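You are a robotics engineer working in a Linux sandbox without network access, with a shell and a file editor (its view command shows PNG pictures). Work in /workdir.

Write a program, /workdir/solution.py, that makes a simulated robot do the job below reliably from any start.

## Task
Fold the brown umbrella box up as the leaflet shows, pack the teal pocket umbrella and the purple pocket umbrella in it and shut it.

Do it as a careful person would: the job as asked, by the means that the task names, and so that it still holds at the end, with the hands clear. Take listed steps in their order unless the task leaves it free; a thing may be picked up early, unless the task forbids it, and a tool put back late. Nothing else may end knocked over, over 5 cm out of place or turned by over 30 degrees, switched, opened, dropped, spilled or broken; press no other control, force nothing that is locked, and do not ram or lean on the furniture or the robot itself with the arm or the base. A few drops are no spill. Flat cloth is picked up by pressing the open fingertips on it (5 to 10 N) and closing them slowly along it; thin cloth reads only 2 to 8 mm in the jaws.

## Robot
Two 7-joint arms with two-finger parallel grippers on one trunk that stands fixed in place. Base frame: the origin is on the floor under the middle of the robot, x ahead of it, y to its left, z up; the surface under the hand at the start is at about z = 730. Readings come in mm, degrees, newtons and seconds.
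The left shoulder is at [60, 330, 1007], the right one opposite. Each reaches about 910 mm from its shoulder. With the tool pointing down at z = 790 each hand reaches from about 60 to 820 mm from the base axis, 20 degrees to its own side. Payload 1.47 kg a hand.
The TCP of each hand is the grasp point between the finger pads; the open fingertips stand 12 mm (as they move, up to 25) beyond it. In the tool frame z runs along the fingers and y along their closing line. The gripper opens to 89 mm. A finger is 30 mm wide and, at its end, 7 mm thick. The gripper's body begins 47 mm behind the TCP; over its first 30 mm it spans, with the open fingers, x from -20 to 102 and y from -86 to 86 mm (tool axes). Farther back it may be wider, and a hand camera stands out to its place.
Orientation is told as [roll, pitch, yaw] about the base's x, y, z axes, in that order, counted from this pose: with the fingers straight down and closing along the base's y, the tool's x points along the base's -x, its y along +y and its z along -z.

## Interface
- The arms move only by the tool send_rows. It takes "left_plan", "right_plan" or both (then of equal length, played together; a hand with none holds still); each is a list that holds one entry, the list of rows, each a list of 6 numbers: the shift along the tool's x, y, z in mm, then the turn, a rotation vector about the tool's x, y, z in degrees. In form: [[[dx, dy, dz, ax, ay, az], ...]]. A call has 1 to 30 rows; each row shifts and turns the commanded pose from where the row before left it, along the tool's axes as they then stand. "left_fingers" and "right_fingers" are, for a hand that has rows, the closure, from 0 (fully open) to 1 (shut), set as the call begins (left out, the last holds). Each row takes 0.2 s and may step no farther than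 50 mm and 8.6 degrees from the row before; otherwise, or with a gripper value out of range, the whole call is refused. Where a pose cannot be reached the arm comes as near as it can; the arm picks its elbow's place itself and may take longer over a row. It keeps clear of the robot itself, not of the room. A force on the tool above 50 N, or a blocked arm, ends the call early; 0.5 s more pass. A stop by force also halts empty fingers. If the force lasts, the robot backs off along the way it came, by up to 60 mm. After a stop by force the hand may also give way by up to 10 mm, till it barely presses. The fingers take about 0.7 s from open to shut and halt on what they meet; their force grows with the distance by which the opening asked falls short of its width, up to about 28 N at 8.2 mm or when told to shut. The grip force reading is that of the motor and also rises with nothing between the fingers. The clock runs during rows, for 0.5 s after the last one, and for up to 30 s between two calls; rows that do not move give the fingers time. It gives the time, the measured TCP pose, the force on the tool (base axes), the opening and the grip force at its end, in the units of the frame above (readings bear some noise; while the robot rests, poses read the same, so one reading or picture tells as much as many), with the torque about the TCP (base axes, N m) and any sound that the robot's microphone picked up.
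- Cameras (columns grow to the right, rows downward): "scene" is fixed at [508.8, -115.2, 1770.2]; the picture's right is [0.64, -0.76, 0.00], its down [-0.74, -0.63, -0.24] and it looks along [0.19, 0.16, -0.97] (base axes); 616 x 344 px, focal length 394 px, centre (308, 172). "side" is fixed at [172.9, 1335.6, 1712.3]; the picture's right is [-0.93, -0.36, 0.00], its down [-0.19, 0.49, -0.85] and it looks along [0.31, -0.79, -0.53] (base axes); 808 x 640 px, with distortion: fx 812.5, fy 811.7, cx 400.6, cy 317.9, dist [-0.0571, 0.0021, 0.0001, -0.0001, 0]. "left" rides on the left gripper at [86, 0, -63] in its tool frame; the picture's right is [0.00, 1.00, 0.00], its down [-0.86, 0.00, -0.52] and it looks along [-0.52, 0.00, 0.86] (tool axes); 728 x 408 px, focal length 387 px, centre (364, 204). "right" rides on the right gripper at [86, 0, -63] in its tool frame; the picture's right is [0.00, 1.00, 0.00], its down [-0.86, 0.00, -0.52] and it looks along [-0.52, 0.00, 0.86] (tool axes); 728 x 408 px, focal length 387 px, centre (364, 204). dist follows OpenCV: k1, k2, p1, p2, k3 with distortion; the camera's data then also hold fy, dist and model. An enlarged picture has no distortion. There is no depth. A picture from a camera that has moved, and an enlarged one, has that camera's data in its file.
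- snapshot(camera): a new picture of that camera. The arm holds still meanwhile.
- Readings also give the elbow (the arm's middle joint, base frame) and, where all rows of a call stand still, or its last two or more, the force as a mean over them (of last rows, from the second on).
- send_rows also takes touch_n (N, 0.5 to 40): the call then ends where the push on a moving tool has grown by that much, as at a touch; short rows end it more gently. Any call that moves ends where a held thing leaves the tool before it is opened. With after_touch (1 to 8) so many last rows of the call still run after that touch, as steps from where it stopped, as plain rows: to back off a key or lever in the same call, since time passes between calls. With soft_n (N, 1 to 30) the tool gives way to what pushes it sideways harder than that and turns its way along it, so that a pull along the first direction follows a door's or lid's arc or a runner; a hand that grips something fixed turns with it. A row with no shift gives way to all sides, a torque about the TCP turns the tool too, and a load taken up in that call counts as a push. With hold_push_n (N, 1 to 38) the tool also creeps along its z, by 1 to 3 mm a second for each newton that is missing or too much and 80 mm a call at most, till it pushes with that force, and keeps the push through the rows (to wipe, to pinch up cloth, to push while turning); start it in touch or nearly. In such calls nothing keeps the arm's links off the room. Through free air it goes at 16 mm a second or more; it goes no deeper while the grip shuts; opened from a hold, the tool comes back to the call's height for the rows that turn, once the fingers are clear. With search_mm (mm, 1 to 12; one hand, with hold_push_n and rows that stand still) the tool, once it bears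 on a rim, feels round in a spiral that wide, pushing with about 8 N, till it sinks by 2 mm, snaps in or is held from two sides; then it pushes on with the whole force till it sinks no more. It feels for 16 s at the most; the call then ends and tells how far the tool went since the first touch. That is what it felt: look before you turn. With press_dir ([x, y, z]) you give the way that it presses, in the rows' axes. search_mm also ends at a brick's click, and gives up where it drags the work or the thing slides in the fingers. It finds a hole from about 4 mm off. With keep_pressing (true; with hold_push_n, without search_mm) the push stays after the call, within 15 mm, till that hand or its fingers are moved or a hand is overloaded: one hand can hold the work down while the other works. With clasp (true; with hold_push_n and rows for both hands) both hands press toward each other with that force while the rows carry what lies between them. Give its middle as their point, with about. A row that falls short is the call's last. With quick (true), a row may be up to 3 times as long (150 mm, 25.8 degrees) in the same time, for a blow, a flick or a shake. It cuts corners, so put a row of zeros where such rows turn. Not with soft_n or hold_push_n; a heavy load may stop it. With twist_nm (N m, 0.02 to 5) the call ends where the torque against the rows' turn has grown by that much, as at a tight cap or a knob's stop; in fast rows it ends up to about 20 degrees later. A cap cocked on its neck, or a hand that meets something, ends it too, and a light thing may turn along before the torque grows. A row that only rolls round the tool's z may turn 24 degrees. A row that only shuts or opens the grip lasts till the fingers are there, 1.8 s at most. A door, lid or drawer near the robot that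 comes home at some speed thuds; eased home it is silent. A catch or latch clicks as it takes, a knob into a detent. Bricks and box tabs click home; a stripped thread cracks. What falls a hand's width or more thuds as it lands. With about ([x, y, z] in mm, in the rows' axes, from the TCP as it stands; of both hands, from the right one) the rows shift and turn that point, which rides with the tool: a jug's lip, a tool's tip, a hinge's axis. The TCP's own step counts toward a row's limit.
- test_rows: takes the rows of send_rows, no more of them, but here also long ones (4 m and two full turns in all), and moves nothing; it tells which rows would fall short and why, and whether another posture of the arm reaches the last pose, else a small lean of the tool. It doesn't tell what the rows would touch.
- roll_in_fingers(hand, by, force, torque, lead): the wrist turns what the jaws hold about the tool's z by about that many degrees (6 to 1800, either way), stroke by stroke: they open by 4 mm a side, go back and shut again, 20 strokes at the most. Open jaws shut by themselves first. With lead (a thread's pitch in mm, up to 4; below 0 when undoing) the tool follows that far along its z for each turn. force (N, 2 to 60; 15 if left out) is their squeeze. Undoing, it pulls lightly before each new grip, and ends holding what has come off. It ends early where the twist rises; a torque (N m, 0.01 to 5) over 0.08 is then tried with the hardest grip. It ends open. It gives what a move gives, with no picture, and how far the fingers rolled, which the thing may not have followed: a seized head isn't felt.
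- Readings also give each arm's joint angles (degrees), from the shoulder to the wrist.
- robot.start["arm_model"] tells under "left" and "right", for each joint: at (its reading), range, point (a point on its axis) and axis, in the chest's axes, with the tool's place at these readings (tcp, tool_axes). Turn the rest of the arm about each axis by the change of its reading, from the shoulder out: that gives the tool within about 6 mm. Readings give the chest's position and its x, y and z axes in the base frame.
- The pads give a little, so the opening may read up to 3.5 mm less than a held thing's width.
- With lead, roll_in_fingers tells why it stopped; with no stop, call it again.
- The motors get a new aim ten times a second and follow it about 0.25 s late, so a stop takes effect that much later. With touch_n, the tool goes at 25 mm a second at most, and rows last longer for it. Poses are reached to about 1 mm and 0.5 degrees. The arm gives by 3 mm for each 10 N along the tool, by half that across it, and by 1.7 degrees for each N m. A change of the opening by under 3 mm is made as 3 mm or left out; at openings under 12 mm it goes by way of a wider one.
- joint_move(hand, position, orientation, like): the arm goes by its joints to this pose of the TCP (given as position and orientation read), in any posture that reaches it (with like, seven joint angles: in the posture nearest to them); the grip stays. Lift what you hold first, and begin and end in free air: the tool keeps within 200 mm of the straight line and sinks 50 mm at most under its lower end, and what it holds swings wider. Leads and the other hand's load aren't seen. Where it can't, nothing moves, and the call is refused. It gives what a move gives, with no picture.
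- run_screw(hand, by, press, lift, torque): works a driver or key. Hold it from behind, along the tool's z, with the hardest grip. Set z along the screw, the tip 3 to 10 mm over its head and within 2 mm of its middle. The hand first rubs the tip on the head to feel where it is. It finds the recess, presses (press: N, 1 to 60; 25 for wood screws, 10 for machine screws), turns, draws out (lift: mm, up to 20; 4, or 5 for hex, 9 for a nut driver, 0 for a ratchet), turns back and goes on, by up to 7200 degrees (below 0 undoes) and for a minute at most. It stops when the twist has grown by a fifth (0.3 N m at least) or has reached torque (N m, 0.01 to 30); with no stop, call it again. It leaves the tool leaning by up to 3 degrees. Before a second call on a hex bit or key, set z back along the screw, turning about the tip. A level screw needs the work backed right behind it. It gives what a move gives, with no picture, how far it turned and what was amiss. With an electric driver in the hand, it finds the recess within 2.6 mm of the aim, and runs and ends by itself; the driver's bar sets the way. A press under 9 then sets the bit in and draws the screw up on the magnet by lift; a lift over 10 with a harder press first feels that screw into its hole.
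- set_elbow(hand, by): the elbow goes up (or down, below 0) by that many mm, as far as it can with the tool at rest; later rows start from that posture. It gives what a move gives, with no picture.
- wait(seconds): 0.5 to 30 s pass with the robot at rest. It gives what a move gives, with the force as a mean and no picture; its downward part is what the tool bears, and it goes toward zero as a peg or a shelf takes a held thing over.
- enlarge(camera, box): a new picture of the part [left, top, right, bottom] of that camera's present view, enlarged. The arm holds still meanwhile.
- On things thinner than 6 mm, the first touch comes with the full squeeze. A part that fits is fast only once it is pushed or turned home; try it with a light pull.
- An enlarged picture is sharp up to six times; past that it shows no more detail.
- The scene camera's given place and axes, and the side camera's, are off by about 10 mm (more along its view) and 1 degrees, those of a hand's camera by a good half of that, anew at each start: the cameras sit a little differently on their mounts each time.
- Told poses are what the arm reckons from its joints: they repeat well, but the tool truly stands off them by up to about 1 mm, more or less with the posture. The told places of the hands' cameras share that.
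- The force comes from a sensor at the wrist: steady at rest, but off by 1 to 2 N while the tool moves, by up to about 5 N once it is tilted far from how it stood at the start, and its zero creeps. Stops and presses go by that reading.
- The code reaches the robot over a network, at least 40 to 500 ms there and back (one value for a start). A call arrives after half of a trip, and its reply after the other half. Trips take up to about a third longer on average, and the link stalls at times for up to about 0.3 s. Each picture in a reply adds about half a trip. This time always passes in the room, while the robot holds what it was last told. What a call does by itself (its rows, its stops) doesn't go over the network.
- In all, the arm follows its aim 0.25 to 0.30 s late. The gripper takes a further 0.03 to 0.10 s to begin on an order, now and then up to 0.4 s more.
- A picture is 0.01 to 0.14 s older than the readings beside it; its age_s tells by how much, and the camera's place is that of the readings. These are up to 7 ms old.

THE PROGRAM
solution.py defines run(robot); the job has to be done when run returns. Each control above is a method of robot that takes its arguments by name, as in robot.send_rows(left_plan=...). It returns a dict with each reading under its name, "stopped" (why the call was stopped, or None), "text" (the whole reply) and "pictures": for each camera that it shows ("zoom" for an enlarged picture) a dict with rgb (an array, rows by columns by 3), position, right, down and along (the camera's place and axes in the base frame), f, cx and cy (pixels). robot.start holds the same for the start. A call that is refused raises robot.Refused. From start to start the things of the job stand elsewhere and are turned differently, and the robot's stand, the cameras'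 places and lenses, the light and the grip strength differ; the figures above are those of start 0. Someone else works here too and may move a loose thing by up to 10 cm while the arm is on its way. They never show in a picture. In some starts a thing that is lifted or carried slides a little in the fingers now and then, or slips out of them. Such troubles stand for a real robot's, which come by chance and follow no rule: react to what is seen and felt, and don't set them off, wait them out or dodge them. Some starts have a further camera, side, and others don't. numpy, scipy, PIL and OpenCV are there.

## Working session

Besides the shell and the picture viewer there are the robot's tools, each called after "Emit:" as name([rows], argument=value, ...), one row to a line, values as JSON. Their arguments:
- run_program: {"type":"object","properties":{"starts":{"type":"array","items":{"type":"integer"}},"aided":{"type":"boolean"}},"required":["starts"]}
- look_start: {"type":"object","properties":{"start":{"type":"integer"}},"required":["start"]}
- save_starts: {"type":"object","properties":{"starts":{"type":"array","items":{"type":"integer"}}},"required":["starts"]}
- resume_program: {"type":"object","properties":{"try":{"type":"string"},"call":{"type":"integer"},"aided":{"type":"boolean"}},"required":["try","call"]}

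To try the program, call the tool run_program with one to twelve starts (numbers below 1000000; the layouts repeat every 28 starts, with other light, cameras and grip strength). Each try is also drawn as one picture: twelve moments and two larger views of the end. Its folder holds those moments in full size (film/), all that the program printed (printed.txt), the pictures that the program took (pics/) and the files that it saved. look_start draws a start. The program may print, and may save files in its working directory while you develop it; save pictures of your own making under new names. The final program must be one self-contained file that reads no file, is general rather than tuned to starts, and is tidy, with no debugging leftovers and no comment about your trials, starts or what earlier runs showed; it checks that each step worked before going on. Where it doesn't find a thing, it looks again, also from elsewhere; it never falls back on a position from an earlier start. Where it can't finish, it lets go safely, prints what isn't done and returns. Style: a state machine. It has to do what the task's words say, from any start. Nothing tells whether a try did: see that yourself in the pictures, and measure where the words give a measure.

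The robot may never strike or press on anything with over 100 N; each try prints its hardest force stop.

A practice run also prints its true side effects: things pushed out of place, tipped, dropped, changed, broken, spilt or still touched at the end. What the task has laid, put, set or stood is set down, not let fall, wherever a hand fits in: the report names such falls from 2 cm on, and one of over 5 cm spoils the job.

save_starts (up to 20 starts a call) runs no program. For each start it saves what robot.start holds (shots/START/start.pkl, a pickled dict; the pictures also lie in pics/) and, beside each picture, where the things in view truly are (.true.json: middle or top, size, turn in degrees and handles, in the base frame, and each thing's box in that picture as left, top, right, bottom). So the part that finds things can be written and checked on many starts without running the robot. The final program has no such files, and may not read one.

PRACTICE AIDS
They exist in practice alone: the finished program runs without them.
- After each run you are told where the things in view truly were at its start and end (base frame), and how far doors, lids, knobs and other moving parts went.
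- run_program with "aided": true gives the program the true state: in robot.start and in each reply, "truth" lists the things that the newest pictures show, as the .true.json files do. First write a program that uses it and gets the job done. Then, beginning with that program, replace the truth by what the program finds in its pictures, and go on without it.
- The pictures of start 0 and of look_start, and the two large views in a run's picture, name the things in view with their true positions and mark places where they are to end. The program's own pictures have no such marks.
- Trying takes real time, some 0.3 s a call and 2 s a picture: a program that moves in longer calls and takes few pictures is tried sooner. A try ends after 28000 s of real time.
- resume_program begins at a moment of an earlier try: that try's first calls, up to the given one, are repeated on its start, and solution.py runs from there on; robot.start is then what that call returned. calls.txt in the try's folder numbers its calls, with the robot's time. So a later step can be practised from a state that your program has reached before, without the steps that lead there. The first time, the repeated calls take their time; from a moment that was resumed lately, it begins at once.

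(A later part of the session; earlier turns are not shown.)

```bash
cd /workdir; ls; wc -l src/*.py; cat dev/build.py; ls runs | tail -30
```

```text
dev
exp.py
exp_side.py
pics
runs
shots
solution.py
src
start0
tools
view
   42 src/a_head.py
   96 src/b_model.py
  274 src/c_vision.py
  160 src/d_arms.py
  467 src/e_job.py
  299 src/f_states.py
 1338 total
"""build.py final | dev | resume RUN STATE[:k]"""
import sys,os,pickle,base64,re
src=''.join(open('/workdir/src/'+f).read() for f in sorted(os.listdir('/workdir/src')) if f.endswith('.py'))
compile(src,'solution.py','exec')
if sys.argv[1]!='final':
    resume=None
    if sys.argv[1]=='resume':
        S=pickle.load(open(f'/workdir/runs/{sys.argv[2]}/states.pkl','rb')); name,_,k=sys.argv[3].partition(':')
        n=[n for n in sorted(S) if pickle.loads(S[n])[0]==name][int(k or 0)]; resume=(n,base64.b64encode(S[n]).decode()); print('resume at call',n)
    states=sorted(set(re.findall(r"return '(\w+)'",open('/workdir/src/f_states.py').read()))|set('survey inspect look_round clear_way bring side ears front lock wing flap back_wall pack shut'.split())|set(os.environ.get('STATES','').split()))
    extra=open(os.environ['EXTRA']).read() if os.environ.get('EXTRA') else ''
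    src+=f'\n_EXTRA = {extra!r}\n_RESUME = {resume!r}\n_STATES = {states!r}\n_TRACED = {os.environ.get("TRACED","").split()!r}\n'+open('/workdir/dev/wrap.py').read()
compile(src,'solution.py','exec'); open('/workdir/solution.py','w').write(src)
034_start111
038_start123
038_start127
038_start134
038_start151
038_start154
038_start162
038_start179
038_start22
039_start1000
039_start1001
039_start1002
039_start1003
039_start1004
039_start1005
039_start1006
039_start1007
039_start1008
039_start1009
039_start1010
039_start1011
040_start1011
041_start2000
041_start2001
041_start2002
041_start2003
041_start2004
041_start2005
041_start2006
041_start2007
```

```bash
cd /workdir; cat src/a_head.py src/b_model.py src/d_arms.py
```

```text
"""Fold the umbrella box, pack both umbrellas and shut it.

Box frame: origin under the middle of the base, u toward the lid, v to its left, z up.
Lengths are in mm, angles in degrees, forces in N.
"""
import re
from collections import Counter
from contextlib import suppress
from itertools import combinations

import cv2
import numpy as np
from numpy.lib.stride_tricks import sliding_window_view
from scipy.ndimage import map_coordinates
from scipy.spatial.transform import Rotation

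HANDS = ('left', 'right')
SIGN = {'left': 1, 'right': -1}
OTHER = {'left': 'right', 'right': 'left'}
UP = np.array([0.0, 0.0, 1.0])


class Trouble(Exception):
    """A step did not work out."""


def turned(vector):
    return Rotation.from_rotvec(vector, degrees=True).as_matrix()


def about_z(angle):
    return turned([0, 0, angle])


def heading(angle):
    return np.array([np.cos(np.radians(angle)), np.sin(np.radians(angle))])


def wrapped(angle, period=360):
    return (angle + period / 2) % period - period / 2


# ---------------------------------------------------------------- shapes

CARD = 2.6
MID = CARD / 2
SIDE_V, EAR_U, WALL_U, WING_V, FLAP_U = 101.5, 63.2, 66.6, 97.0, 232.6
WALL_HEIGHT = 45.5


def mirrored(half):
    return half + [(u, -v) for u, v in reversed(half)]


def blank():
    """The panels, parents first: (parent, point on the crease, way to the free edge, outline)."""
    panels = {
        'base': (None, None, None, mirrored([(-WALL_U, SIDE_V), (WALL_U, SIDE_V)])),
        'front wall': ('base', (-WALL_U, 0), (-1, 0), mirrored([(-109.5, 102.8), (-WALL_U, 102.8)])),
        'wall top': ('front wall', (-109.5, 0), (-1, 0), mirrored([(-116.5, 99), (-109.5, 99)])),
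        'inner wall': ('wall top', (-116.5, 0), (-1, 0), mirrored([(-156, 95.7), (-116.5, 98.7)])),
        'back wall': ('base', (WALL_U, 0), (1, 0), mirrored([(WALL_U, 102), (109.7, 102)])),
        'lid': ('back wall', (109.7, 0), (1, 0), mirrored([(109.7, WING_V), (FLAP_U, WING_V)])),
        'flap': ('lid', (FLAP_U, 0), (1, 0), mirrored([(FLAP_U, 92), (267, 80.5)])),
    }
    for hand, s in SIGN.items():
        def flipped(outline):
            return [(u, s * v) for u, v in outline]
        side = hand + ' side'
        panels[side] = ('base', (0, s * SIDE_V), (0, s), flipped(
            [(-63.8, SIDE_V), (-63.8, 144.5), (63.8, 144.5), (63.8, SIDE_V)]))
        panels[hand + ' front ear'] = (side, (-EAR_U, 0), (-1, 0), flipped(
            [(-EAR_U, 104.5), (-117.7, 104.5), (-117.7, 132.5), (-99, 142), (-EAR_U, 142)]))
        panels[hand + ' back ear'] = (side, (EAR_U, 0), (1, 0), flipped(
            [(EAR_U, 104.5), (113, 104.5), (113, 132.5), (94, 142), (EAR_U, 142)]))
        panels[hand + ' wing'] = ('lid', (0, s * WING_V), (0, s), flipped(
            [(116, WING_V), (117, 104), (122, 111), (130, 118), (140, 124.5), (154, 131.3), (212.5, 131.3),
             (225.5, WING_V)]))
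        panels[hand + ' tab'] = ('inner wall', None, None, flipped(
            [(-156, 39), (-159, 41), (-159, 71.5), (-156, 73.5)]))
    return panels


PANELS = blank()
SPLITS = np.cumsum([2 * len(panel[3]) for panel in PANELS.values()])[:-1]


def panel_frames(folds):
    """Where each panel lies in the box frame, as (rotation, shift) of its flat outline."""
    frames = {None: (np.eye(3), np.zeros(3))}
    for name, (parent, point, way, _) in PANELS.items():
        axes, shift = frames[parent]
        if folds.get(name):
            pivot = np.array([*point, MID])
            bend = turned(np.array([way[1], -way[0], 0]) * folds[name])
            axes, shift = axes @ bend, shift + axes @ (pivot - bend @ pivot)
        frames[name] = axes, shift
    return frames


def box_solids(folds):
    frames = panel_frames(folds)
    return [np.array([(u, v, z) for z in (0, CARD) for u, v in panel[3]]) @ frames[name][0].T + frames[name][1]
            for name, panel in PANELS.items()]


def box_points(folds):
    """Points spread evenly over the card."""
    frames, points = panel_frames(folds), []
    for name, panel in PANELS.items():
        corners = np.float32(panel[3])
        grid = np.mgrid[-155:270:10, -145:150:10].reshape(2, -1).T
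        flat = [(u, v, MID) for u, v in grid.tolist() if cv2.pointPolygonTest(corners, (u, v), False) > 0]
        points.append(np.reshape(flat, (-1, 3)) @ frames[name][0].T + frames[name][1])
    return np.vstack(points)


def placed(points, place):
    """Points of a thing's own frame in the base frame; place is (x, y, z, yaw)."""
    return np.asarray(points, float) @ about_z(place[3]).T + place[:3]


def within(points, place):
    """Points of the base frame in a thing's own frame."""
    return (np.asarray(points, float) - place[:3]) @ about_z(place[3])


def patch(u_range, v_range):
    return np.array([(u, v, 0) for u in u_range for v in v_range], float)


def clearance(zones, umbrella):
    """The least distance between an umbrella and convex zones on the table; below 0 where they overlap."""
    rim = placed(patch(np.linspace(-85, 85, 18), (-23, 0, 23)), umbrella)[:, :2].tolist()
    hulls = [cv2.convexHull(np.float32(zone[:, :2])) for zone in zones]
    return -max(cv2.pointPolygonTest(hull, point, True) for hull in hulls for point in rim)


# ---------------------------------------------------------------- moving

# A pose is [x, y, z, tilt about x, tilt about y, yaw] of the TCP. The yaw isn't wrapped: the left wrist
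# winds from 0 up to about 300, the right one down to about -300.
DOWN = np.diag([-1.0, 1.0, -1.0])
OPEN, TIP = 88.8, 24.0


def tool_axes(pose):
    return turned([pose[3], pose[4], 0]) @ about_z(pose[5]) @ DOWN


def tip_length(gap):
    """How far the fingertips stand beyond the TCP at an opening."""
    return np.sqrt(55.0 ** 2 - (gap / 2 - 8.94) ** 2) - 30.04


def upright(position, yaw):
    return np.array([*position, 0, 0, yaw], float)


def shifted(pose, shift):
    return pose + np.r_[shift, 0, 0, 0]


def mid_winding(hand, position):
    """The yaw, in the hand's own sense, at which the wrist's last joint is in the middle of its range."""
    return 180 + np.degrees(np.arctan2(SIGN[hand] * position[1] - 330, position[0] - 60))


def spare_reach(hand, pose):
    """Below 0 where an upright pose near the table is too far or too wound up."""
    stretch = np.hypot(pose[0] - 60, SIGN[hand] * pose[1] - 330)
    return min(700 - stretch, 3 * (mid_winding(hand, pose) + 172 - SIGN[hand] * pose[5]))


class Arms:
    """Both hands: where they are told to be, and what they last read."""

    def __init__(self, robot):
        self.robot, self.reading = robot, robot.start
        self.aim = {hand: self.pose(hand) for hand in HANDS}
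        self.heard = ''

    def pose(self, hand):
        turn = Rotation.from_euler('xyz', self.reading[hand + '_orientation'], degrees=True).as_matrix()
        tilt = np.cross(UP, turn[:, 2])
        tilt *= np.degrees(1 / np.sinc(np.arccos(min(turn[2, 2], 1)) / np.pi))
        flat = turned(-tilt) @ turn
        position = self.reading[hand + '_position']
        wound = SIGN[hand] * (mid_winding(hand, position) + self.reading[hand + '_joint angles'][6])
        return np.array([*position, *tilt[:2], wound + wrapped(np.degrees(np.arctan2(flat[1, 0], flat[0, 0])) - wound)])

    def place_of(self, hand, point=(0, 0, TIP)):
        pose = self.pose(hand)
        return pose[:3] + tool_axes(pose) @ point

    def force(self, hand):
        return np.array(self.reading.get(hand + '_mean force', self.reading[hand + '_ft_force']))

    def gap(self, hand):
        return self.reading[hand + '_finger_gap']

    def adopt(self, *hands):
        """Take the measured poses as the aims, after calls that change these by themselves."""
        for hand in hands:
            self.aim[hand] = self.pose(hand)

    def note(self, reading):
        self.reading = reading
        self.heard += reading.get('heard', '')

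    def wait(self, seconds):
        self.note(self.robot.wait(seconds=seconds))

    def square_up(self):
        """Put each elbow over the line from shoulder to hand, where shoulder and wrist have the most room to turn."""
        for hand in HANDS:
            position, joints = self.reading[hand + '_position'], self.reading[hand + '_joint angles']
            like = [180 - mid_winding(hand, position), 0, 0, 120, 0, 70, joints[6]]
            if abs(joints[2]) > 25:
                with suppress(self.robot.Refused):
                    self.note(self.robot.joint_move(hand=hand, position=position, like=like,
                                                    orientation=self.reading[hand + '_orientation']))
                    self.adopt(hand)

    def raise_elbows(self):
        for hand in HANDS:
            _, slant, swing = np.abs(self.reading[hand + '_joint angles'][:3])
            if slant > 10 and swing > 40:
                self.note(self.robot.set_elbow(hand=hand, by=150))

    def steps(self, paths, step, turn):
        """The aims of all rows, the hands' waypoints being reached together."""
        aims = {hand: [self.aim[hand]] for hand in paths}
        for k in range(max(map(len, paths.values()))):
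            legs = {hand: path[min(k, len(path) - 1)] - aims[hand][-1] for hand, path in paths.items()}
            count = max(max(np.linalg.norm(leg[:3]) / step, np.linalg.norm(leg[3:]) / turn, 1) for leg in legs.values())
            shares = np.linspace(0, 1, int(np.ceil(count)) + 1)[1:]
            for hand, leg in legs.items():
                aims[hand] += list(aims[hand][-1] + np.outer(shares, leg))
        return {hand: rest[1:] for hand, rest in aims.items()}

    @staticmethod
    def rows(aims):
        rows = []
        for start, end in zip(aims, aims[1:]):
            back = tool_axes(start).T
            turn = Rotation.from_matrix(back @ tool_axes(end)).as_rotvec(degrees=True)
            rows.append(np.r_[back @ (end[:3] - start[:3]), turn].tolist())
        return rows

    def move_both(self, paths, gaps=None, step=45, turn=7.5, **options):
        """Go through waypoints, given by hand. Returns whether a touch ended the move."""
        aims = self.steps({hand: np.reshape(path, (-1, 6)) for hand, path in paths.items()}, step, turn)
        options.update({hand + '_fingers': float(np.clip(1 - gap / OPEN, 0, 1)) for hand, gap in (gaps or {}).items()})
        while any(aims.values()):
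            parts = {hand: [self.aim[hand]] + rest[:30] for hand, rest in aims.items()}
            plans = {hand + '_plan': [self.rows(part)] for hand, part in parts.items()}
            self.note(self.robot.send_rows(**plans, **options))
            stopped, done = self.reading['stopped'] or '', 30
            self.aim.update({hand: part[-1] for hand, part in parts.items()})
            if stopped:
                self.adopt(*HANDS)
                row = re.search(r'row (\d+)', stopped)
                done = int(row.group(1)) if row else 1
            if "on the row's line" in stopped:
                for hand, part in parts.items():
                    leg = part[done] - part[done - 1]
                    share = (self.aim[hand] - part[done - 1])[:3] @ leg[:3] / max(leg[:3] @ leg[:3], 1e-6)
                    self.aim[hand] = part[done - 1] + np.r_[leg[:3] * share, 0, 0, 0]
                return True
            if stopped and 'held thing left' not in stopped:
                raise Trouble(stopped)
            if any('out of reach' in key for key in self.reading):
                self.adopt(*HANDS)
                raise Trouble('a pose is out of reach')
            if stopped:
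                rest = {hand: rest[done - 1:] for hand, rest in aims.items()}
                aims = self.steps(rest, step, turn)
            else:
                aims = {hand: rest[30:] for hand, rest in aims.items()}
        return False

    def move(self, hand, path, gap=None, **options):
        return self.move_both({hand: path}, None if gap is None else {hand: gap}, **options)

    def grip(self, hand, gap, rows=3):
        self.move(hand, [self.aim[hand]] * rows, gap)
        return self.gap(hand)

    def press(self, hand, path, force):
        """Bear straight down through a path, and keep doing so."""
        down = (tool_axes(self.aim[hand]).T @ -UP).tolist()
        self.move(hand, path, hold_push_n=force, press_dir=down, keep_pressing=True)

    def lift(self, hand, height):
        self.move(hand, [shifted(self.aim[hand], UP * height)] * 2)
```

```bash
cd /workdir; cat src/e_job.py
```

```text
# ---------------------------------------------------------------- the job

UMBRELLAS = ('teal', 'purple')
CLEAR = 75
CORNER = (-15, 0, TIP)
ROLLED = {'front wall': 52, 'wall top': 58, 'inner wall': 35}
LOCKED = {'front wall': 90, 'wall top': 90, 'inner wall': 90, 'left side': 90, 'right side': 90,
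          'left front ear': 90, 'right front ear': 90}


def is_locked(folds):
    return folds['front wall'] > 85


def loose(folds):
    return [name for name, angle in folds.items() if angle and not (is_locked(folds) and name in LOCKED)]


class Workplace:
    """What is known of the table, the box and the umbrellas, and the looks that keep it so."""

    def __init__(self, robot):
        self.robot, self.arms = robot, Arms(robot)
        self.mounts = {camera: np.zeros(10) for camera in (*HANDS, 'scene')}
        self.box = np.array([550.0, 0.0, 730.0, 0.0])
        self.folds, self.rivals = dict.fromkeys(PANELS, 0.0), []
        self.edge = None
        self.umbrellas, self.packed = {}, set()
        self.load = None

    @property
    def lid_side(self):
        """1 or -1 once the box is turned with its lid to the left or right, else 0."""
        turn = self.box[3] - self.edge[1]
        return int(np.sign(turn)) if is_locked(self.folds) and abs(turn) > 50 else 0

    def expect(self, folds):
        """Note what a step should bring about, and what the next look may find instead."""
        self.rivals = [{name: self.folds[name] + share * (angle - self.folds[name]) for name, angle in folds.items()}
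                       for share in np.linspace(0, 1, 6)]
        self.rivals += [{name: angle} for name in folds for angle in range(0, 91, 15)]
        self.folds = {**self.folds, **folds}

    def at(self, u, v, z, yaw, lean=(0, 0), point=(0, 0, TIP)):
        """The pose that puts a point of the tool at a place in the box frame, the hand leaning toward (u, v)."""
        tilt = about_z(self.box[3]) @ (-lean[1], lean[0], 0)
        pose = np.r_[placed((u, v, z), self.box), tilt[:2], self.box[3] + yaw]
        return shifted(pose, -tool_axes(pose) @ point)

    def where(self, hand, point=(0, 0, TIP)):
        return within(self.arms.place_of(hand, point), self.box)

    def easy_yaw(self, hand, u, v):
        """Camera outward, or as near to it as the wrist winds."""
        s = SIGN[hand]
        wanted = 270 * s - 90 * self.lid_side
        limit = mid_winding(hand, placed((u, v, 0), self.box)) + 164
        return s * min(s * wanted, limit - s * self.box[3])

    def lookout(self, hand, higher=0):
        """Where a hand waits, with its camera on the box."""
        s = SIGN[hand]
        if not self.lid_side:
            u, v, z = 30, 135 * s, 165
        elif s == self.lid_side:
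            u, v, z = 215, 0, 195
        else:
            u, v, z = -100, 0, 165
        return self.at(u, v, z + higher, self.easy_yaw(hand, u, v))

    def park(self, higher=0):
        self.arms.move_both({hand: [self.lookout(hand, higher)] * 2 for hand in HANDS}, dict.fromkeys(HANDS, OPEN))
        self.arms.raise_elbows()

    def view(self, camera):
        return View(self.robot.snapshot(camera=camera)['pictures'][camera], self.mounts[camera])

    def refit(self, views, place):
        """Fit the box from a rough place on, and keep the result if the pictures bear it out."""
        folds = self.folds
        for _ in range(4):
            place, folds, sure = fit_box(views, place, folds, loose(folds))
            better = better_folds(views, place, folds, self.rivals)
            if not better:
                break
            folds = {**folds, **better}
        if sure:
            self.box, self.folds = place, folds
        return sure

    def find_box(self):
        """Look with both hands clear; search wider and from higher up if the box isn't where it was."""
        for higher in (0, 110, 0, 60, 160, 0):
            before = self.box
            self.park(higher)
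            views = [self.view(hand) for hand in HANDS]
            found = self.refit(views, before) or self.refit(views, search_box(views, self.folds, before, 150, 45))
            if found and not higher and np.abs(self.box - before).max() < 25:
                self.rivals = []
                return
            if not found:
                self.rivals += [{name: angle} for name in loose(self.folds) for angle in range(0, 91, 30)]
        raise Trouble('the box was not found')

    def check_box(self, hand):
        """One more look by the free hand, just before it sets to work."""
        place, _, sure = fit_box([self.view(hand)], self.box, self.folds, loose(self.folds))
        if not sure or np.abs(place - self.box).max() > 10:
            raise Trouble('the box is not where it was')
        self.box = place

    def find_umbrella(self, colour):
        """Look from above where the umbrella was, then round about."""
        last = self.umbrellas.get(colour, self.box + (0, 280 if colour == 'teal' else -280, 0, 0))
        spots = [(last, 175), (last, 300), (None, 300)] + [(np.array([500, y]), 330) for y in (330, -330, 100, -100)]
        for spot, height in spots:
            if spot is None:
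                spot = find_umbrella(self.view('scene'), colour, self.box[2])
            if spot is not None:
                found = self.look_down(colour, spot, height)
                if found is not None and (height > 200 or np.abs(found - spot)[:2].max() > 40):
                    found = self.look_down(colour, found, 175)
                if found is not None:
                    self.umbrellas[colour] = found
                    return found
        raise Trouble(f'the {colour} umbrella was not found')

    def hand_for(self, place):
        middle = placed((60, 0, 0), self.box)[1] if self.lid_side else self.box[1]
        return 'left' if place[1] > middle else 'right'

    def look_down(self, colour, spot, height):
        hand = self.hand_for(spot)
        pose = upright((min(spot[0] + 0.15 * height + 15, 690), spot[1], self.box[2] + height + 25), 180 * SIGN[hand])
        self.arms.move_both({hand: [pose] * 2, OTHER[hand]: self.aside(OTHER[hand], pose)}, {hand: OPEN})
        return find_umbrella(self.view(hand), colour, self.box[2])

    def aside(self, hand, other_pose):
        """A waiting place well away from the other hand."""
        pose, s = self.lookout(hand), SIGN[hand]
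        pose[1] = s * max(s * pose[1], s * other_pose[1] + 260)
        return pose


class Handling(Workplace):
    """The hands' single deeds."""

    def descend(self, hand, pose, touch=4):
        if self.arms.move(hand, pose, step=5, touch_n=touch):
            raise Trouble('a finger met something on its way down')

    def feel_floor(self, hand, pose, point=(0, 0, TIP)):
        """Go down to the table or the card on it; returns the height at which it was met."""
        if not self.arms.move(hand, pose, step=4, touch_n=2.5) or self.where(hand, point)[2] > 8:
            raise Trouble('a finger did not come down where it should')
        return self.where(hand, point)[2]

    def hold(self, hand, u, v, lean):
        """Press the card to the table with shut fingers, the hand leaning out of the other's way."""
        arms, yaw = self.arms, self.easy_yaw(hand, u, v)
        corner = (15, 0, TIP)
        arms.move(hand, [self.at(u, v, z, yaw, lean) for z in (CLEAR + 25, 45)], 0)
        self.feel_floor(hand, self.at(u, v, -3, yaw, lean), corner)
        arms.press(hand, [arms.aim[hand]] * 4, 14)
        force = arms.force(hand)
        relief = force * (1, 1, 0) * min(17 / max(force[2], 5), 1.5)
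        arms.press(hand, [shifted(arms.aim[hand], relief * min(k / 3, 1)) for k in range(1, 7)], 28)

    def hold_side(self, hand):
        """Pinch a side wall upright and press its foot down."""
        arms, s = self.arms, SIGN[hand]
        arms.move(hand, [self.at(25, 103.5 * s, z, 180 * s) for z in (CLEAR + 25, 60)], 34)
        self.descend(hand, self.at(25, 103 * s, 10, 180 * s))
        arms.move(hand, [self.at(25, 101 * s, 10, 180 * s)] * 2, 14)
        self.feel_floor(hand, self.at(25, 101 * s, -3, 180 * s))
        if not 1 < arms.grip(hand, 0) < 6:
            raise Trouble('the side wall is not between the fingers')
        arms.press(hand, [arms.aim[hand]] * 5, 20)

    def let_go(self, hand):
        """Release a pinched wall, or stop pressing, and rise."""
        arms = self.arms
        arms.adopt(hand)
        if 1 < arms.gap(hand) < 30:
            arms.grip(hand, arms.gap(hand) + 30, 2)
        arms.lift(hand, max(CLEAR + 20 - self.where(hand)[2], 30))
        arms.adopt(hand)

    def slide(self, hand, grip, yaw, goal, pivot, widths):
        """Pinch a standing wall at grip (u, v, z) and slide the box to a goal; the point at u = pivot goes straight."""
        arms = self.arms
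        arms.move(hand, [self.at(*grip[:2], z, yaw) for z in (CLEAR + 25, 60)], 40)
        self.descend(hand, self.at(*grip, yaw))
        if not widths[0] < arms.grip(hand, 0, 4) < widths[1]:
            raise Trouble('the wall is not between the fingers')
        path = [upright(placed(grip, place) + UP * TIP, place[3] + yaw) for place in self.way(self.box, goal, pivot)]
        try:
            arms.move(hand, path + path[-1:], step=25)
        finally:
            pose = arms.pose(hand)
            self.box = np.r_[(pose[:3] - about_z(pose[5] - yaw) @ grip)[:2], self.box[2], pose[5] - yaw]
        self.let_go(hand)

    @staticmethod
    def way(start, goal, pivot):
        ends = [np.r_[placed((pivot, 0, 0), place), place[3]] for place in (start, goal)]
        return [place - np.r_[pivot * heading(place[3]), 0, 0] for place in np.linspace(*ends, 16)]

    def fold_up(self, hand, crease, way, width, yaw, over, gap, radius):
        """Raise a flat panel by its cut edge and crease it well past upright, so that it stays up.

        A fingertip's corner slips off the edge as the panel rises. So one finger starts it, and the hand rolls
        and twists to hand it over to the other finger's side, which by then reaches below the edge.
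        """
        arms, corner = self.arms, (-15, 0, tip_length(gap))

        def pose(out, z, roll=0, twist=0):
            return self.at(*np.add(crease, np.multiply(way, out)), z, yaw - twist,
                           roll * heading(yaw - twist + 90), corner)

        def behind(angle, push=2):
            cos, sin = heading(angle)
            return pose(radius * cos + (MID - push) * sin, MID + radius * sin - (MID - push) * cos)

        arms.move(hand, [pose(width + 11, CLEAR), pose(width + 8, 40, 0, 3)], gap)
        floor = self.feel_floor(hand, pose(width + 7, -6, 0, 3), corner)
        rise = floor + (gap / 2 + 3) / 5.1
        arms.move(hand, [pose(width - 7, floor - 0.6, 0, 3)] * 2, step=6)
        arms.move(hand, [pose(width - 7, rise, -8, 3)] * 2 + [pose(width - 8, rise, -8, -3)] * 2, step=3, turn=3)
        arc = [pose(width * heading(a)[0] + MID * heading(a)[1] - (7 if a < 50 else 4),
                    min(width * heading(a)[1] - 7, radius - 2), 0, -3 * (a < 25)) for a in (20, 30, 45, 60, 75, 90)]
        arms.move(hand, arc, step=5, turn=4)
        arms.move(hand, [behind(a) for a in (*range(100, over, 10), over, over)], step=8)
        push = 2
        for _ in range(4 if np.linalg.norm(arms.force(hand)) > 2 else 0):
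            u, v, z = self.where(hand, corner) - (*crease, MID)
            reached = np.degrees(np.arctan2(z, np.dot((u, v), way)) + MID / radius)
            push = np.clip(push + np.radians(over - reached) * radius * 1.2 * (abs(over - reached) > 1), 0, 8)
            arms.move(hand, [behind(over, push)] * 7, step=5)
        back = [behind(a, 0) for a in range(over - 10, 89, -15)]
        arms.move(hand, back + [pose(22, radius + 2), pose(22, CLEAR)], step=20)

    def fold_ear(self, hand, end, over):
        """Sweep an ear (end: -1 front, 1 back) round its upright crease with shut fingers."""
        arms, s = self.arms, SIGN[hand]
        corners = np.array([(i * u, j * v) for u, v in ((6.1, 15), (13.2, 8)) for i in (1, -1) for j in (1, -1)])

        def pose(angle, away=0, z=22):
            along, normal = heading(angle) * (end, -s), heading(angle)[::-1] * (end, s)
            weights = np.exp(-corners @ normal / 2)
            contact = weights @ corners / weights.sum()
            centre = (EAR_U * end, (SIDE_V + 2) * s) + along * (38 - 0.6 * contact @ along)
            return self.at(*centre + normal * (MID + away - (corners @ normal).min()), z, 270 * s)

        arms.move(hand, [pose(-30, 8, CLEAR), pose(-30, 8, 55)], 0)
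        self.descend(hand, pose(-30, 8))
        arms.move(hand, [pose(a) for a in (*range(-15, over, 15), over, over)], step=10)
        arms.wait(4)
        arms.move(hand, [pose(a, 2) for a in range(over - 15, 89, -20)] + [pose(85, 3), pose(85, 3, CLEAR)], step=20)

    def true_up_side(self, hand):
        s = SIGN[hand]
        path = [(122, CLEAR), (120, 28), (100, 28), (100, 28), (100, 28), (115, 28), (115, CLEAR)]
        self.arms.move(hand, [self.at(0, s * v, z, 270 * s, point=CORNER) for v, z in path], 0, step=15)

    def roll_front(self, hand):
        """Raise the front panels by the edge that overhangs the table, and roll them in over the ears."""
        arms, s, holder = self.arms, SIGN[hand], OTHER[hand]

        def pose(u, z):
            return self.at(u, 25 * s, z, 270 * s, (0, 10 * s))

        arms.move(hand, [pose(-182, CLEAR + 15), pose(-178, 35)], 0)
        self.descend(hand, pose(-176, -16))
        box, held = self.box, arms.place_of(holder)
        arc = [pose(-WALL_U - 10.7 - heading(a) @ (89.4, MID), 89.4 * heading(a)[1] - 16)
               for a in (0, 0, 5, 10, 15, 20, 30, 45, 60, 75, 90)]
        arms.move(hand, arc, step=7)
        path = [(-52, 73), (-37, 72), (-30, 61), (-28, 49), (-27, 39), (-30, 30)]
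        arms.move(hand, [pose(*p) for p in path for _ in range(3)], step=6)
        self.box = box + np.r_[(arms.place_of(holder) - held)[:2], 0, 0]
        arms.move(hand, [pose(*p) for p in ((-34, 24), (-38, 18), (-42, 13), (-45, 10)) for _ in range(3)], step=6)
        arms.wait(5)
        arms.move(hand, [pose(-35, 12), pose(-25, 30), pose(-25, CLEAR + 5)], step=10)

    def lock_front(self, hand):
        """Gather the rolled walls between the jaws, squeeze them home and press the tabs into their slots.

        The tabs scrape over the base and the pads' friction holds them down on it. So the hand leans in
        before it squeezes and straightens as it does, which lifts the inner wall.
        """
        arms, s = self.arms, SIGN[hand]

        def pose(inner, z, gap, lean=0):
            return self.at(inner - gap / 2, 28 * s, z, 270 * s, (lean, 0), (0, 0, tip_length(gap)))

        arms.move(hand, [pose(-70, CLEAR + 5, 50)] * 2, 50)
        arms.move(hand, [pose(*p, 50) for p in ((-67, 60), (-50, 54), (-42, 44), (-41, 35), (-41, 35))], step=4)
        for inner, z, gap in ((-41, 33, 40), (-40, 30, 31)):
            arms.move(hand, [pose(inner, z, gap)] * 2, gap)
        arms.move(hand, [pose(-39, 22, 31), pose(-41, 15, 31, 4)], step=3, turn=2)
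        for _ in range(3):
            arms.move(hand, [pose(-43, 8.5, 31, 9)] * 3, 31, step=3, turn=2)
            arms.move(hand, [pose(-49, 9, 22, 9)] * 2, 0)
            arms.move(hand, [pose(-57, 9.5, 14, 0), pose(-60, 9.5, 10, -2)] + [pose(-60, 9.5, 10, 0)] * 5, step=2, turn=1.5)
            if arms.gap(hand) < 14:
                break
        arms.move(hand, [pose(-43, 10, 40)] * 3, 40)
        arms.move(hand, [pose(-43, 60, 40), self.at(-62, 40 * s, 62, 270 * s)], step=25)
        arms.grip(hand, 0, 4)
        arms.move(hand, self.at(-62, 40 * s, 35, 270 * s), step=4, touch_n=20)
        arms.move(hand, [self.at(-62, 40 * s, 65, 270 * s), self.at(-62, 70 * s, 90, 270 * s)])

    def lift_lid(self, hand):
        """Tip the lid up by its flap, far enough for a finger to get under it afterwards."""
        arms, flap = self.arms, self.folds['flap']

        def pose(angle, along=17):
            u, z = (FLAP_U - WALL_U) * heading(angle) + along * heading(angle + flap)
            return self.at(WALL_U + u, 0, MID + z, 90 * SIGN[hand], (90 - flap - angle, 0))

        arms.move(hand, [pose(0, 110), pose(0, 50)], 30)
        self.descend(hand, pose(0))
        if not 1 < arms.grip(hand, 0) < 6:
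            raise Trouble('the flap is not between the fingers')
        arms.move(hand, [pose(a) for a in range(5, 41, 5)], step=13)
        arms.wait(3)
        arms.move(hand, [pose(a) for a in (35, 30, 25, 20)], step=20)
        arms.grip(hand, 30, 2)
        arms.move(hand, pose(20, 60))

    def against_lid(self, hand, u, z, lean=0):
        return self.at(u, 0, z, 180 * SIGN[hand], (lean, 0), CORNER)

    def on_lid(self, hand, lid, radius=95, wall=90, lean=0):
        """The pose that bears on the lid's outside, at given folds of lid and back wall."""
        u, z = 43.1 * heading(wall) + radius * heading(wall + lid) + MID * heading(wall + lid - 90)
        return self.against_lid(hand, WALL_U + u, MID + z, lean)

    def crank(self, hand, angles):
        """Poses that push back wall and lid up as one, by the lid's far edge."""
        return [self.against_lid(hand, WALL_U - 1 + heading(a) @ (167.3, MID), 167.3 * heading(a)[1] - 20) for a in angles]

    def guiding(self, u, z):
        return self.at(u, 0, z, -360 * self.lid_side, (-25, 0), CORNER)

    def feel_front(self, guide):
        """Take the box's place from the finger that its front wall rests against."""
        self.box = self.box + np.r_[(self.where(guide, CORNER)[0] + WALL_U + MID) * heading(self.box[3]), 0, 0]

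    def lower_lid(self, hand, guide, slope):
        """Bring the back wall upright and the lid down till its wings are inside, the guide backing the front wall.

        A lid that stands steep already is pushed near its crease, or its wings would come down behind the ears.
        """
        arms, lid = self.arms, slope - 50
        if slope < 75:
            behind = [self.against_lid(hand, 245, 170), self.against_lid(hand, 225, 70)]
            path = self.crank(hand, range(35, 91, 5)) + [self.on_lid(hand, angle) for angle in range(10, 61, 10)]
        elif slope < 140:
            behind = [self.against_lid(hand, 200, 190), self.against_lid(hand, 135, 70, 22)]
            path = [self.on_lid(hand, lid + (wall - 50) / 4, 25, wall, 22) for wall in (45, 60, 75, 96)]
            path.append(self.on_lid(hand, lid / 2 + 38, 55, 94, 12))
        else:
            behind, path = [self.against_lid(hand, 60, 190), self.on_lid(hand, 45)], []
        arms.move_both({hand: behind, guide: [self.guiding(-105, 110), self.guiding(-86, 60)]}, dict.fromkeys(HANDS, 0))
        self.descend(guide, self.guiding(-77, 34))
        arms.move(guide, [self.guiding(-65, 34)] * 3, step=4)
        self.feel_front(guide)
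        if arms.move(hand, path + [self.on_lid(hand, 68)] * 2, step=16, touch_n=14):
            raise Trouble('the wings did not go in')
        self.feel_front(guide)

    def tuck_flap(self, hand, guide):
        """Bend the flap in till its edge is past the wall's top, and lower the lid so that it goes down inside."""
        arms, crease = self.arms, (WALL_U, 44.4) + 123 * heading(157)
        sweep = [crease + 28 * heading(157 + flap) + MID * heading(67 + flap) for flap in (45, 60, 75, 90)]
        arms.move(guide, [self.guiding(*spot) for spot in ((-85, 38), (-85, 81), *sweep)], step=8)
        for goal in ((-52.5, 65), (-50, 65), (-47.5, 65)):
            aim = np.array(goal)
            for _ in range(3):
                arms.move(guide, [self.guiding(*aim)] * 3, step=5)
                aim = goal + np.clip(aim - self.where(guide, CORNER)[::2], -8, 8)
            arms.move_both({hand: [self.on_lid(hand, angle) for angle in (71, 74, 78, 78, 78)],
                            guide: [self.guiding(*aim - (0, drop)) for drop in (3, 6, 9, 9, 9)]}, step=4)
            if arms.force(hand)[2] < 10:
                return
            arms.move(hand, [self.on_lid(hand, 68)] * 3, step=6)
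        raise Trouble('the flap did not go in')

    def withdraw(self, guide):
        """Take the guide away from the front wall before it rises, or it would bend the flap back."""
        z = self.where(guide, CORNER)[2]
        if z < 100:
            self.arms.move(guide, [self.guiding(-80, z + 6), self.guiding(-115, z + 18)], step=15)

    def press_lid(self, hand):
        arms = self.arms
        arms.move(hand, [self.on_lid(hand, angle) for angle in (83, 87, 91, 91)], step=4, touch_n=12)
        arms.wait(5)
        arms.move(hand, shifted(arms.aim[hand], UP * 10), step=3)
        arms.lift(hand, 100)
        arms.wait(10)

    def grasp(self, colour):
        """Take an umbrella by its middle; returns the hand that holds it."""
        arms = self.arms
        place = self.find_umbrella(colour)
        hand = self.hand_for(place)
        pose = upright(place[:3] + UP * (10 + tip_length(46)), 180 * SIGN[hand] + wrapped(place[3], 180))
        gap = 53 if (np.abs(within(place[:3], self.box)[:2]) < (WALL_U, SIDE_V)).all() else 70
        arms.move(hand, [shifted(pose, UP * z) for z in (150, 45)], gap)
        arms.move(hand, pose, step=5, touch_n=4)
        if self.where(hand)[2] > 23:
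            raise Trouble(f'the fingers did not get down beside the {colour} umbrella')
        if not 41 < arms.grip(hand, 0, 4) < 50:
            arms.grip(hand, gap)
            raise Trouble(f'the {colour} umbrella is not between the fingers')
        self.load = hand, pose
        return hand

    def still_holding(self):
        if not 41 < self.arms.gap(self.load[0]) < 50:
            self.load = None
            raise Trouble('an umbrella slipped from the fingers')

    def load_middle(self, colour):
        """The middle of the load's underside, which may have slid along in the fingers, in the tool's frame."""
        hand, grasped = self.load
        pose = self.arms.pose(hand)
        unmoved = np.r_[pose[:3] - UP * (10 + tip_length(46)), self.umbrellas[colour][3] + pose[5] - grasped[5]]
        score, place = match_umbrella(self.view(hand), colour, unmoved)
        return ((place if score > 0.2 else unmoved)[:3] - pose[:3]) @ tool_axes(pose)

    def carry(self, end, height=None):
        """Take the load across to above a pose, by default just clear of the box on that hand's side."""
        arms, hand = self.arms, self.load[0]
        if height is None:
            height = np.vstack(box_solids(self.folds))[:, 2].max() + 30 if SIGN[hand] == self.lid_side else 76
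        path = [np.r_[pose[:2], self.box[2] + height + tip_length(46), pose[3:]] for pose in (arms.aim[hand], end, end)]
        arms.move_both({hand: path, OTHER[hand]: self.aside(OTHER[hand], end)}, step=35)
        self.still_holding()

    def set_down(self, pose):
        """Lower the load toward a pose till it rests, and open just enough to leave it."""
        arms, hand = self.arms, self.load[0]
        arms.move(hand, pose, step=4, touch_n=4)
        self.still_holding()
        self.load = None
        arms.grip(hand, arms.gap(hand) + 5)
        arms.move(hand, shifted(arms.aim[hand], UP * 45), step=15)
        arms.lift(hand, 130)

    def get_clear(self):
        """After trouble: put a load back where it was taken, and raise both hands."""
        self.arms.adopt(*HANDS)
        for _ in range(3):
            try:
                if self.load:
                    self.still_holding()
                    self.carry(self.load[1])
                    self.set_down(shifted(self.load[1], UP * -8))
                for hand in sorted(HANDS, key=self.arms.gap):
                    self.let_go(hand)
                return
            except (Trouble, self.robot.Refused):
                self.arms.adopt(*HANDS)
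```

```bash
cd /workdir; cat src/f_states.py
```

```text
WING_OVER, FLAP_OVER = 142, 115
STANDING, EAR_IN, WING_UP, FLAP_UP = 55, 62, 76, 50


class Job(Handling):
    """The state machine. After every step, inspect sees what has come of it and names the next state."""

    def __init__(self, robot):
        super().__init__(robot)
        self.places = {}
        self.step, self.part, self.goal, self.zones = 'survey', None, None, []

    def survey(self):
        arms, start = self.arms, self.robot.start['pictures']
        first = [View(start[camera], self.mounts[camera]) for camera in self.mounts]
        self.box = search_box(first, {}, self.box, 250, 90)
        x, y, z = self.box[:3]
        arms.square_up()
        views = {hand: [] for hand in HANDS}
        for dx, dy, height, yaw in ((-90, 160, 270, 5), (50, 200, 250, 180), (40, 140, 260, 270), (20, 120, 150, 270)):
            poses = {hand: [upright((x + dx, y + s * dy, z + height), s * yaw)] * 2 for hand, s in SIGN.items()}
            arms.move_both(poses, dict.fromkeys(HANDS, OPEN))
            for hand in HANDS:
                views[hand].append(self.view(hand))
        every = views['left'] + views['right']
        self.box, mounts, sure = calibrate(views, search_box(every, {}, self.box, 150, 45))
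        if not sure:
            raise Trouble('the blank was not seen clearly')
        for hand in HANDS:
            self.mounts[hand][:] = mounts[hand]
        self.edge = find_table_edge(every, self.box[2])
        if self.edge is None:
            raise Trouble('the edge of the table was not found')
        for colour in UMBRELLAS:
            seen = [place for place in (find_umbrella(view, colour, self.box[2]) for view in every) if place is not None]
            self.umbrellas[colour] = seen[0] if seen else self.find_umbrella(colour)
        return 'inspect'

    def next_step(self):
        """The first step of the leaflet that is still to do, and the side or the umbrella that it is about."""
        folds = self.folds

        def lagging(least, *panels):
            return [hand for hand in HANDS if min(folds[f'{hand} {panel}'] for panel in panels) < least]

        if not is_locked(folds):
            if folds['wall top'] > 30:
                return 'lock', 'left'
            if lagging(STANDING, 'side'):
                return 'side', max(lagging(STANDING, 'side'), key=self.ease)
            if lagging(EAR_IN, 'front ear', 'back ear'):
                return 'ears', lagging(EAR_IN, 'front ear', 'back ear')[0]
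            return 'front', 'left'
        if self.lid_slope() < 8:
            if lagging(WING_UP, 'wing'):
                return 'wing', lagging(WING_UP, 'wing')[0]
            if folds['flap'] < FLAP_UP:
                return 'flap', None
        if self.lid_slope() < 33:
            return 'back_wall', None
        waiting = [colour for colour in UMBRELLAS if colour not in self.packed]
        if waiting:
            return 'pack', max(waiting, key=lambda colour: within(self.umbrellas[colour][:3], self.box)[0])
        return 'shut' if self.lid_slope() < 172 else 'done', None

    def lid_slope(self):
        return self.folds['back wall'] + self.folds['lid']

    def ease(self, hand):
        """How well a hand gets at its side of the blank."""
        s = SIGN[hand]
        reach = min(spare_reach(hand, self.at(0, v * s, 0, 273 * s)) for v in (90, 172))
        zone = placed(patch((-45, 45), (0, 186 * s)), self.box)
        return min(reach, 0), min(6, *(clearance([zone], place) for place in self.umbrellas.values())), reach

    def lane(self, width):
        """The place on the table's edge, as central as may be, where a lane runs in between the umbrellas."""
        x, yaw = self.edge

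        def merit(place):
            room = min(clearance([placed(patch((0, 420), (-1, 1)), place)], u) for u in self.umbrellas.values())
            return min(room, width / 2), -abs(place[1])

        return max((np.array([x - y * np.tan(np.radians(yaw)), y, self.box[2], yaw]) for y in range(-110, 111, 2)), key=merit)

    def station(self):
        """Where the box has to be for the step, and the room that the hands need round it.

        It is folded with its front panels over the table's edge, then turned so that a hand reaches round the lid.
        """
        if self.step == 'side' and self.folds[OTHER[self.part] + ' side'] < STANDING:
            return self.box, patch((-45, 45), (0, 186 * SIGN[self.part]))
        if self.step in ('side', 'ears', 'front', 'lock', 'wing'):
            if 'folding' not in self.places:
                lane = self.lane(400)
                self.places['folding'] = np.r_[placed((np.clip(495 - lane[0], 85, 112), 0, 0), lane), lane[3]]
            return self.places['folding'], patch((-120, 225), (-183, 183))
        if 'packing' not in self.places:
            lane = self.lane(440)
            side = 1 if lane[1] >= 0 else -1
            self.places['packing'] = np.r_[placed((118, -112 * side, 0), lane), lane[3] + 90 * side]
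        return self.places['packing'], patch((-86, 310), (-60, 60))

    def inspect(self):
        self.find_box()
        self.step, self.part = self.next_step()
        if self.step == 'done':
            return 'done'
        self.goal, room = self.station()
        astray = np.linalg.norm((self.box - self.goal)[:2]) > 30 or abs(self.box[3] - self.goal[3]) > 7
        self.zones = [] if self.step in ('pack', 'shut') else [placed(room, self.goal if astray else self.box)]
        if astray:
            self.zones += [placed(np.vstack(box_solids(self.folds)), place) for place in self.way(self.box, self.goal, self.pivot())]
        return 'clear_way' if self.in_the_way() else 'bring' if astray else self.step

    def look_round(self):
        """See where the umbrellas are. One alone counts as packed only where it leaves room for the other."""
        if self.step != 'shut':
            for colour in UMBRELLAS:
                self.find_umbrella(colour)
        if self.step == 'pack':
            self.find_box()
            lying = {colour: within(place[:3], self.box)[0] for colour, place in self.umbrellas.items() if self.lies_well(place)}
            self.packed = {colour for colour, u in lying.items() if len(lying) == 2 or not -19 < u < 33}
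        return 'inspect'

    def pivot(self):
        return 100 if is_locked(self.folds) else 50

    def in_the_way(self):
        return [colour for colour in UMBRELLAS
                if self.zones and colour not in self.packed and clearance(self.zones, self.umbrellas[colour]) < 4]

    def clear_way(self):
        """Put an umbrella that lies in the way of the work further out."""
        colour = self.in_the_way()[0]
        self.find_umbrella(colour)
        if colour in self.in_the_way():
            hand = self.grasp(colour)
            goal = np.r_[self.umbrellas[colour][:3], self.edge[1]]
            while clearance(self.zones, goal) < 25:
                goal[1] += 5 * SIGN[hand]
            end = upright((*goal[:2], self.load[1][2] - 8), 180 * SIGN[hand] + goal[3])
            self.carry(end, 22)
            self.set_down(end)
            self.umbrellas[colour] = goal
        return 'inspect'

    def bring(self):
        """Slide the box to its station by a wall that stands."""
        if is_locked(self.folds):
            hand = 'right' if self.box[3] + self.goal[3] > 0 else 'left'
            self.slide(hand, (-63, 0, 33 if self.packed else 17), 270 * SIGN[hand], self.goal, self.pivot(), (7, 14))
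        else:
            hand = max(HANDS, key=lambda h: (self.folds[h + ' side'] > STANDING, self.ease(h)[2]))
            self.slide(hand, (0, 103 * SIGN[hand], 17), 180 * SIGN[hand], self.goal, self.pivot(), (1, 6))
        return 'inspect'

    def side(self):
        hand, s = self.part, SIGN[self.part]
        self.hold(OTHER[hand], 0, -45 * s, (0, -20 * s))
        self.check_box(hand)
        self.expect({hand + ' side': 83, hand + ' front ear': -5, hand + ' back ear': -5})
        self.fold_up(hand, (0, SIDE_V * s), (0, s), 43, 270 * s, 142, 50, 35)
        self.let_go(OTHER[hand])
        return 'inspect'

    def ears(self):
        hand, s = self.part, SIGN[self.part]
        self.hold(OTHER[hand], 0, -30 * s, (0, -20 * s))
        self.check_box(hand)
        front, back = (self.folds[f'{hand} {ear} ear'] for ear in ('front', 'back'))
        self.expect({hand + ' front ear': 77, hand + ' back ear': 89})
        if front < EAR_IN:
            self.fold_ear(hand, -1, 135)
        if back < EAR_IN:
            self.fold_ear(hand, 1, 157)
        self.true_up_side(hand)
        self.let_go(OTHER[hand])
        return 'inspect'

    def front(self):
        hand = self.part
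        self.hold_side(OTHER[hand])
        self.check_box(hand)
        self.expect(ROLLED)
        self.roll_front(hand)
        self.let_go(OTHER[hand])
        return 'inspect'

    def lock(self):
        hand = self.part
        self.hold_side(OTHER[hand])
        self.check_box(hand)
        self.expect(LOCKED)
        self.lock_front(hand)
        self.let_go(OTHER[hand])
        return 'inspect'

    def wing(self):
        hand, s = self.part, SIGN[self.part]
        self.hold(OTHER[hand], 175, -35 * s, (0, -20 * s))
        self.check_box(hand)
        self.expect({hand + ' wing': 0.6 * WING_OVER})
        self.fold_up(hand, (182, WING_V * s), (0, s), 34, 270 * s, WING_OVER, 40, 26)
        self.let_go(OTHER[hand])
        return 'look_round' if hand == 'right' else 'inspect'

    def roles(self):
        """The hand on the lid's side and the one on the tray's."""
        return HANDS[::self.lid_side]

    def flap(self):
        hand, holder = self.roles()
        self.arms.move(hand, self.at(300, 0, 165, 180 * self.lid_side))
        self.hold(holder, 160, 0, (-20, 0))
        self.check_box(hand)
        self.expect({'flap': 0.6 * FLAP_OVER})
        self.fold_up(hand, (FLAP_U, 0), (1, 0), 34.5, 180 * self.lid_side, FLAP_OVER, 50, 27)
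        self.let_go(holder)
        return 'inspect'

    def back_wall(self):
        hand, holder = self.roles()
        self.hold(holder, -20, 0, (-25, 0))
        self.check_box(hand)
        lying = self.lid_slope() < 8
        self.expect({'back wall': 43, 'lid': 5})
        if lying:
            self.lift_lid(hand)
        self.arms.move(hand, [self.against_lid(hand, u, z) for u, z in ((262, 130), (260, 40))], 0)
        self.descend(hand, self.against_lid(hand, 258, 12))
        self.arms.move(hand, self.crank(hand, (12, 16, *range(20, 91, 5))) + [self.against_lid(hand, 35, 145)] * 2, step=17)
        self.arms.wait(4)
        self.arms.move(hand, [self.against_lid(hand, u, z) for u, z in ((70, 147), (120, 150), (170, 165), (200, 195))], step=25)
        self.let_go(holder)
        return 'inspect'

    def pack(self):
        """Lay an umbrella across the tray: the first along the back wall, the second beside it."""
        colour = self.part
        taken = [within(self.umbrellas[other][:3], self.box)[0] for other in self.packed]
        entry, rest, depth = (28, 41, 17) if not taken else (-16, -23, 22) if taken[0] > 0 else (38, 38, 24)
        hand = self.grasp(colour)
        middle = np.array([0, 0, 10 + tip_length(46)])

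        def inside(u, z):
            return self.at(u, 0, z, 180 * SIGN[hand] - 90 * self.lid_side, point=middle)

        self.carry(inside(entry, 0))
        self.arms.move(hand, [inside(entry, 60)] * 2, step=35)
        middle = self.load_middle(colour)
        self.arms.move(hand, inside(entry, 58))
        self.descend(hand, inside(entry, depth))
        self.arms.move(hand, [inside(rest, depth)] * 2, step=6)
        self.set_down(inside(rest, -10))
        self.umbrellas[colour] = np.r_[placed((rest, 0, 0), self.box), self.box[3] + 90]
        return 'look_round'

    def lies_well(self, umbrella):
        """Whether an umbrella lies across the tray and leaves room for the wings at both ends."""
        u, v, _ = within(umbrella[:3], self.box)
        return -45 < u < 50 and abs(v) < 10 and abs(wrapped(umbrella[3] - self.box[3] - 90, 180)) < 8

    def shut(self):
        """One hand brings the lid down; the other backs the front wall and then tucks the flap in behind it."""
        hand, guide = self.roles()
        slope = self.lid_slope()
        self.expect({'back wall': 88, 'lid': 91})
        try:
            self.lower_lid(hand, guide, slope)
            self.tuck_flap(hand, guide)
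        finally:
            self.withdraw(guide)
        self.press_lid(hand)
        return 'inspect'

    def undone(self):
        folding = [] if self.step in ('pack', 'shut') else ['folding the box']
        packing = [f'packing the {colour} umbrella' for colour in UMBRELLAS if colour not in self.packed]
        return folding + packing + ['shutting the box']

    def work(self, state='survey'):
        tries = Counter()
        while state != 'done':
            tries[state, self.step, self.part] += 1
            if tries[state, self.step, self.part] > (16 if state in ('inspect', 'look_round') else 6):
                print(f'Gave up at the step "{self.step}". Not done: {", ".join(self.undone())}.')
                return
            try:
                state = getattr(self, state)()
            except (Trouble, self.robot.Refused) as trouble:
                print(f'{state}: {trouble}')
                self.get_clear()
                state = 'survey' if state == 'survey' else 'look_round'


def run(robot):
    Job(robot).work()
```

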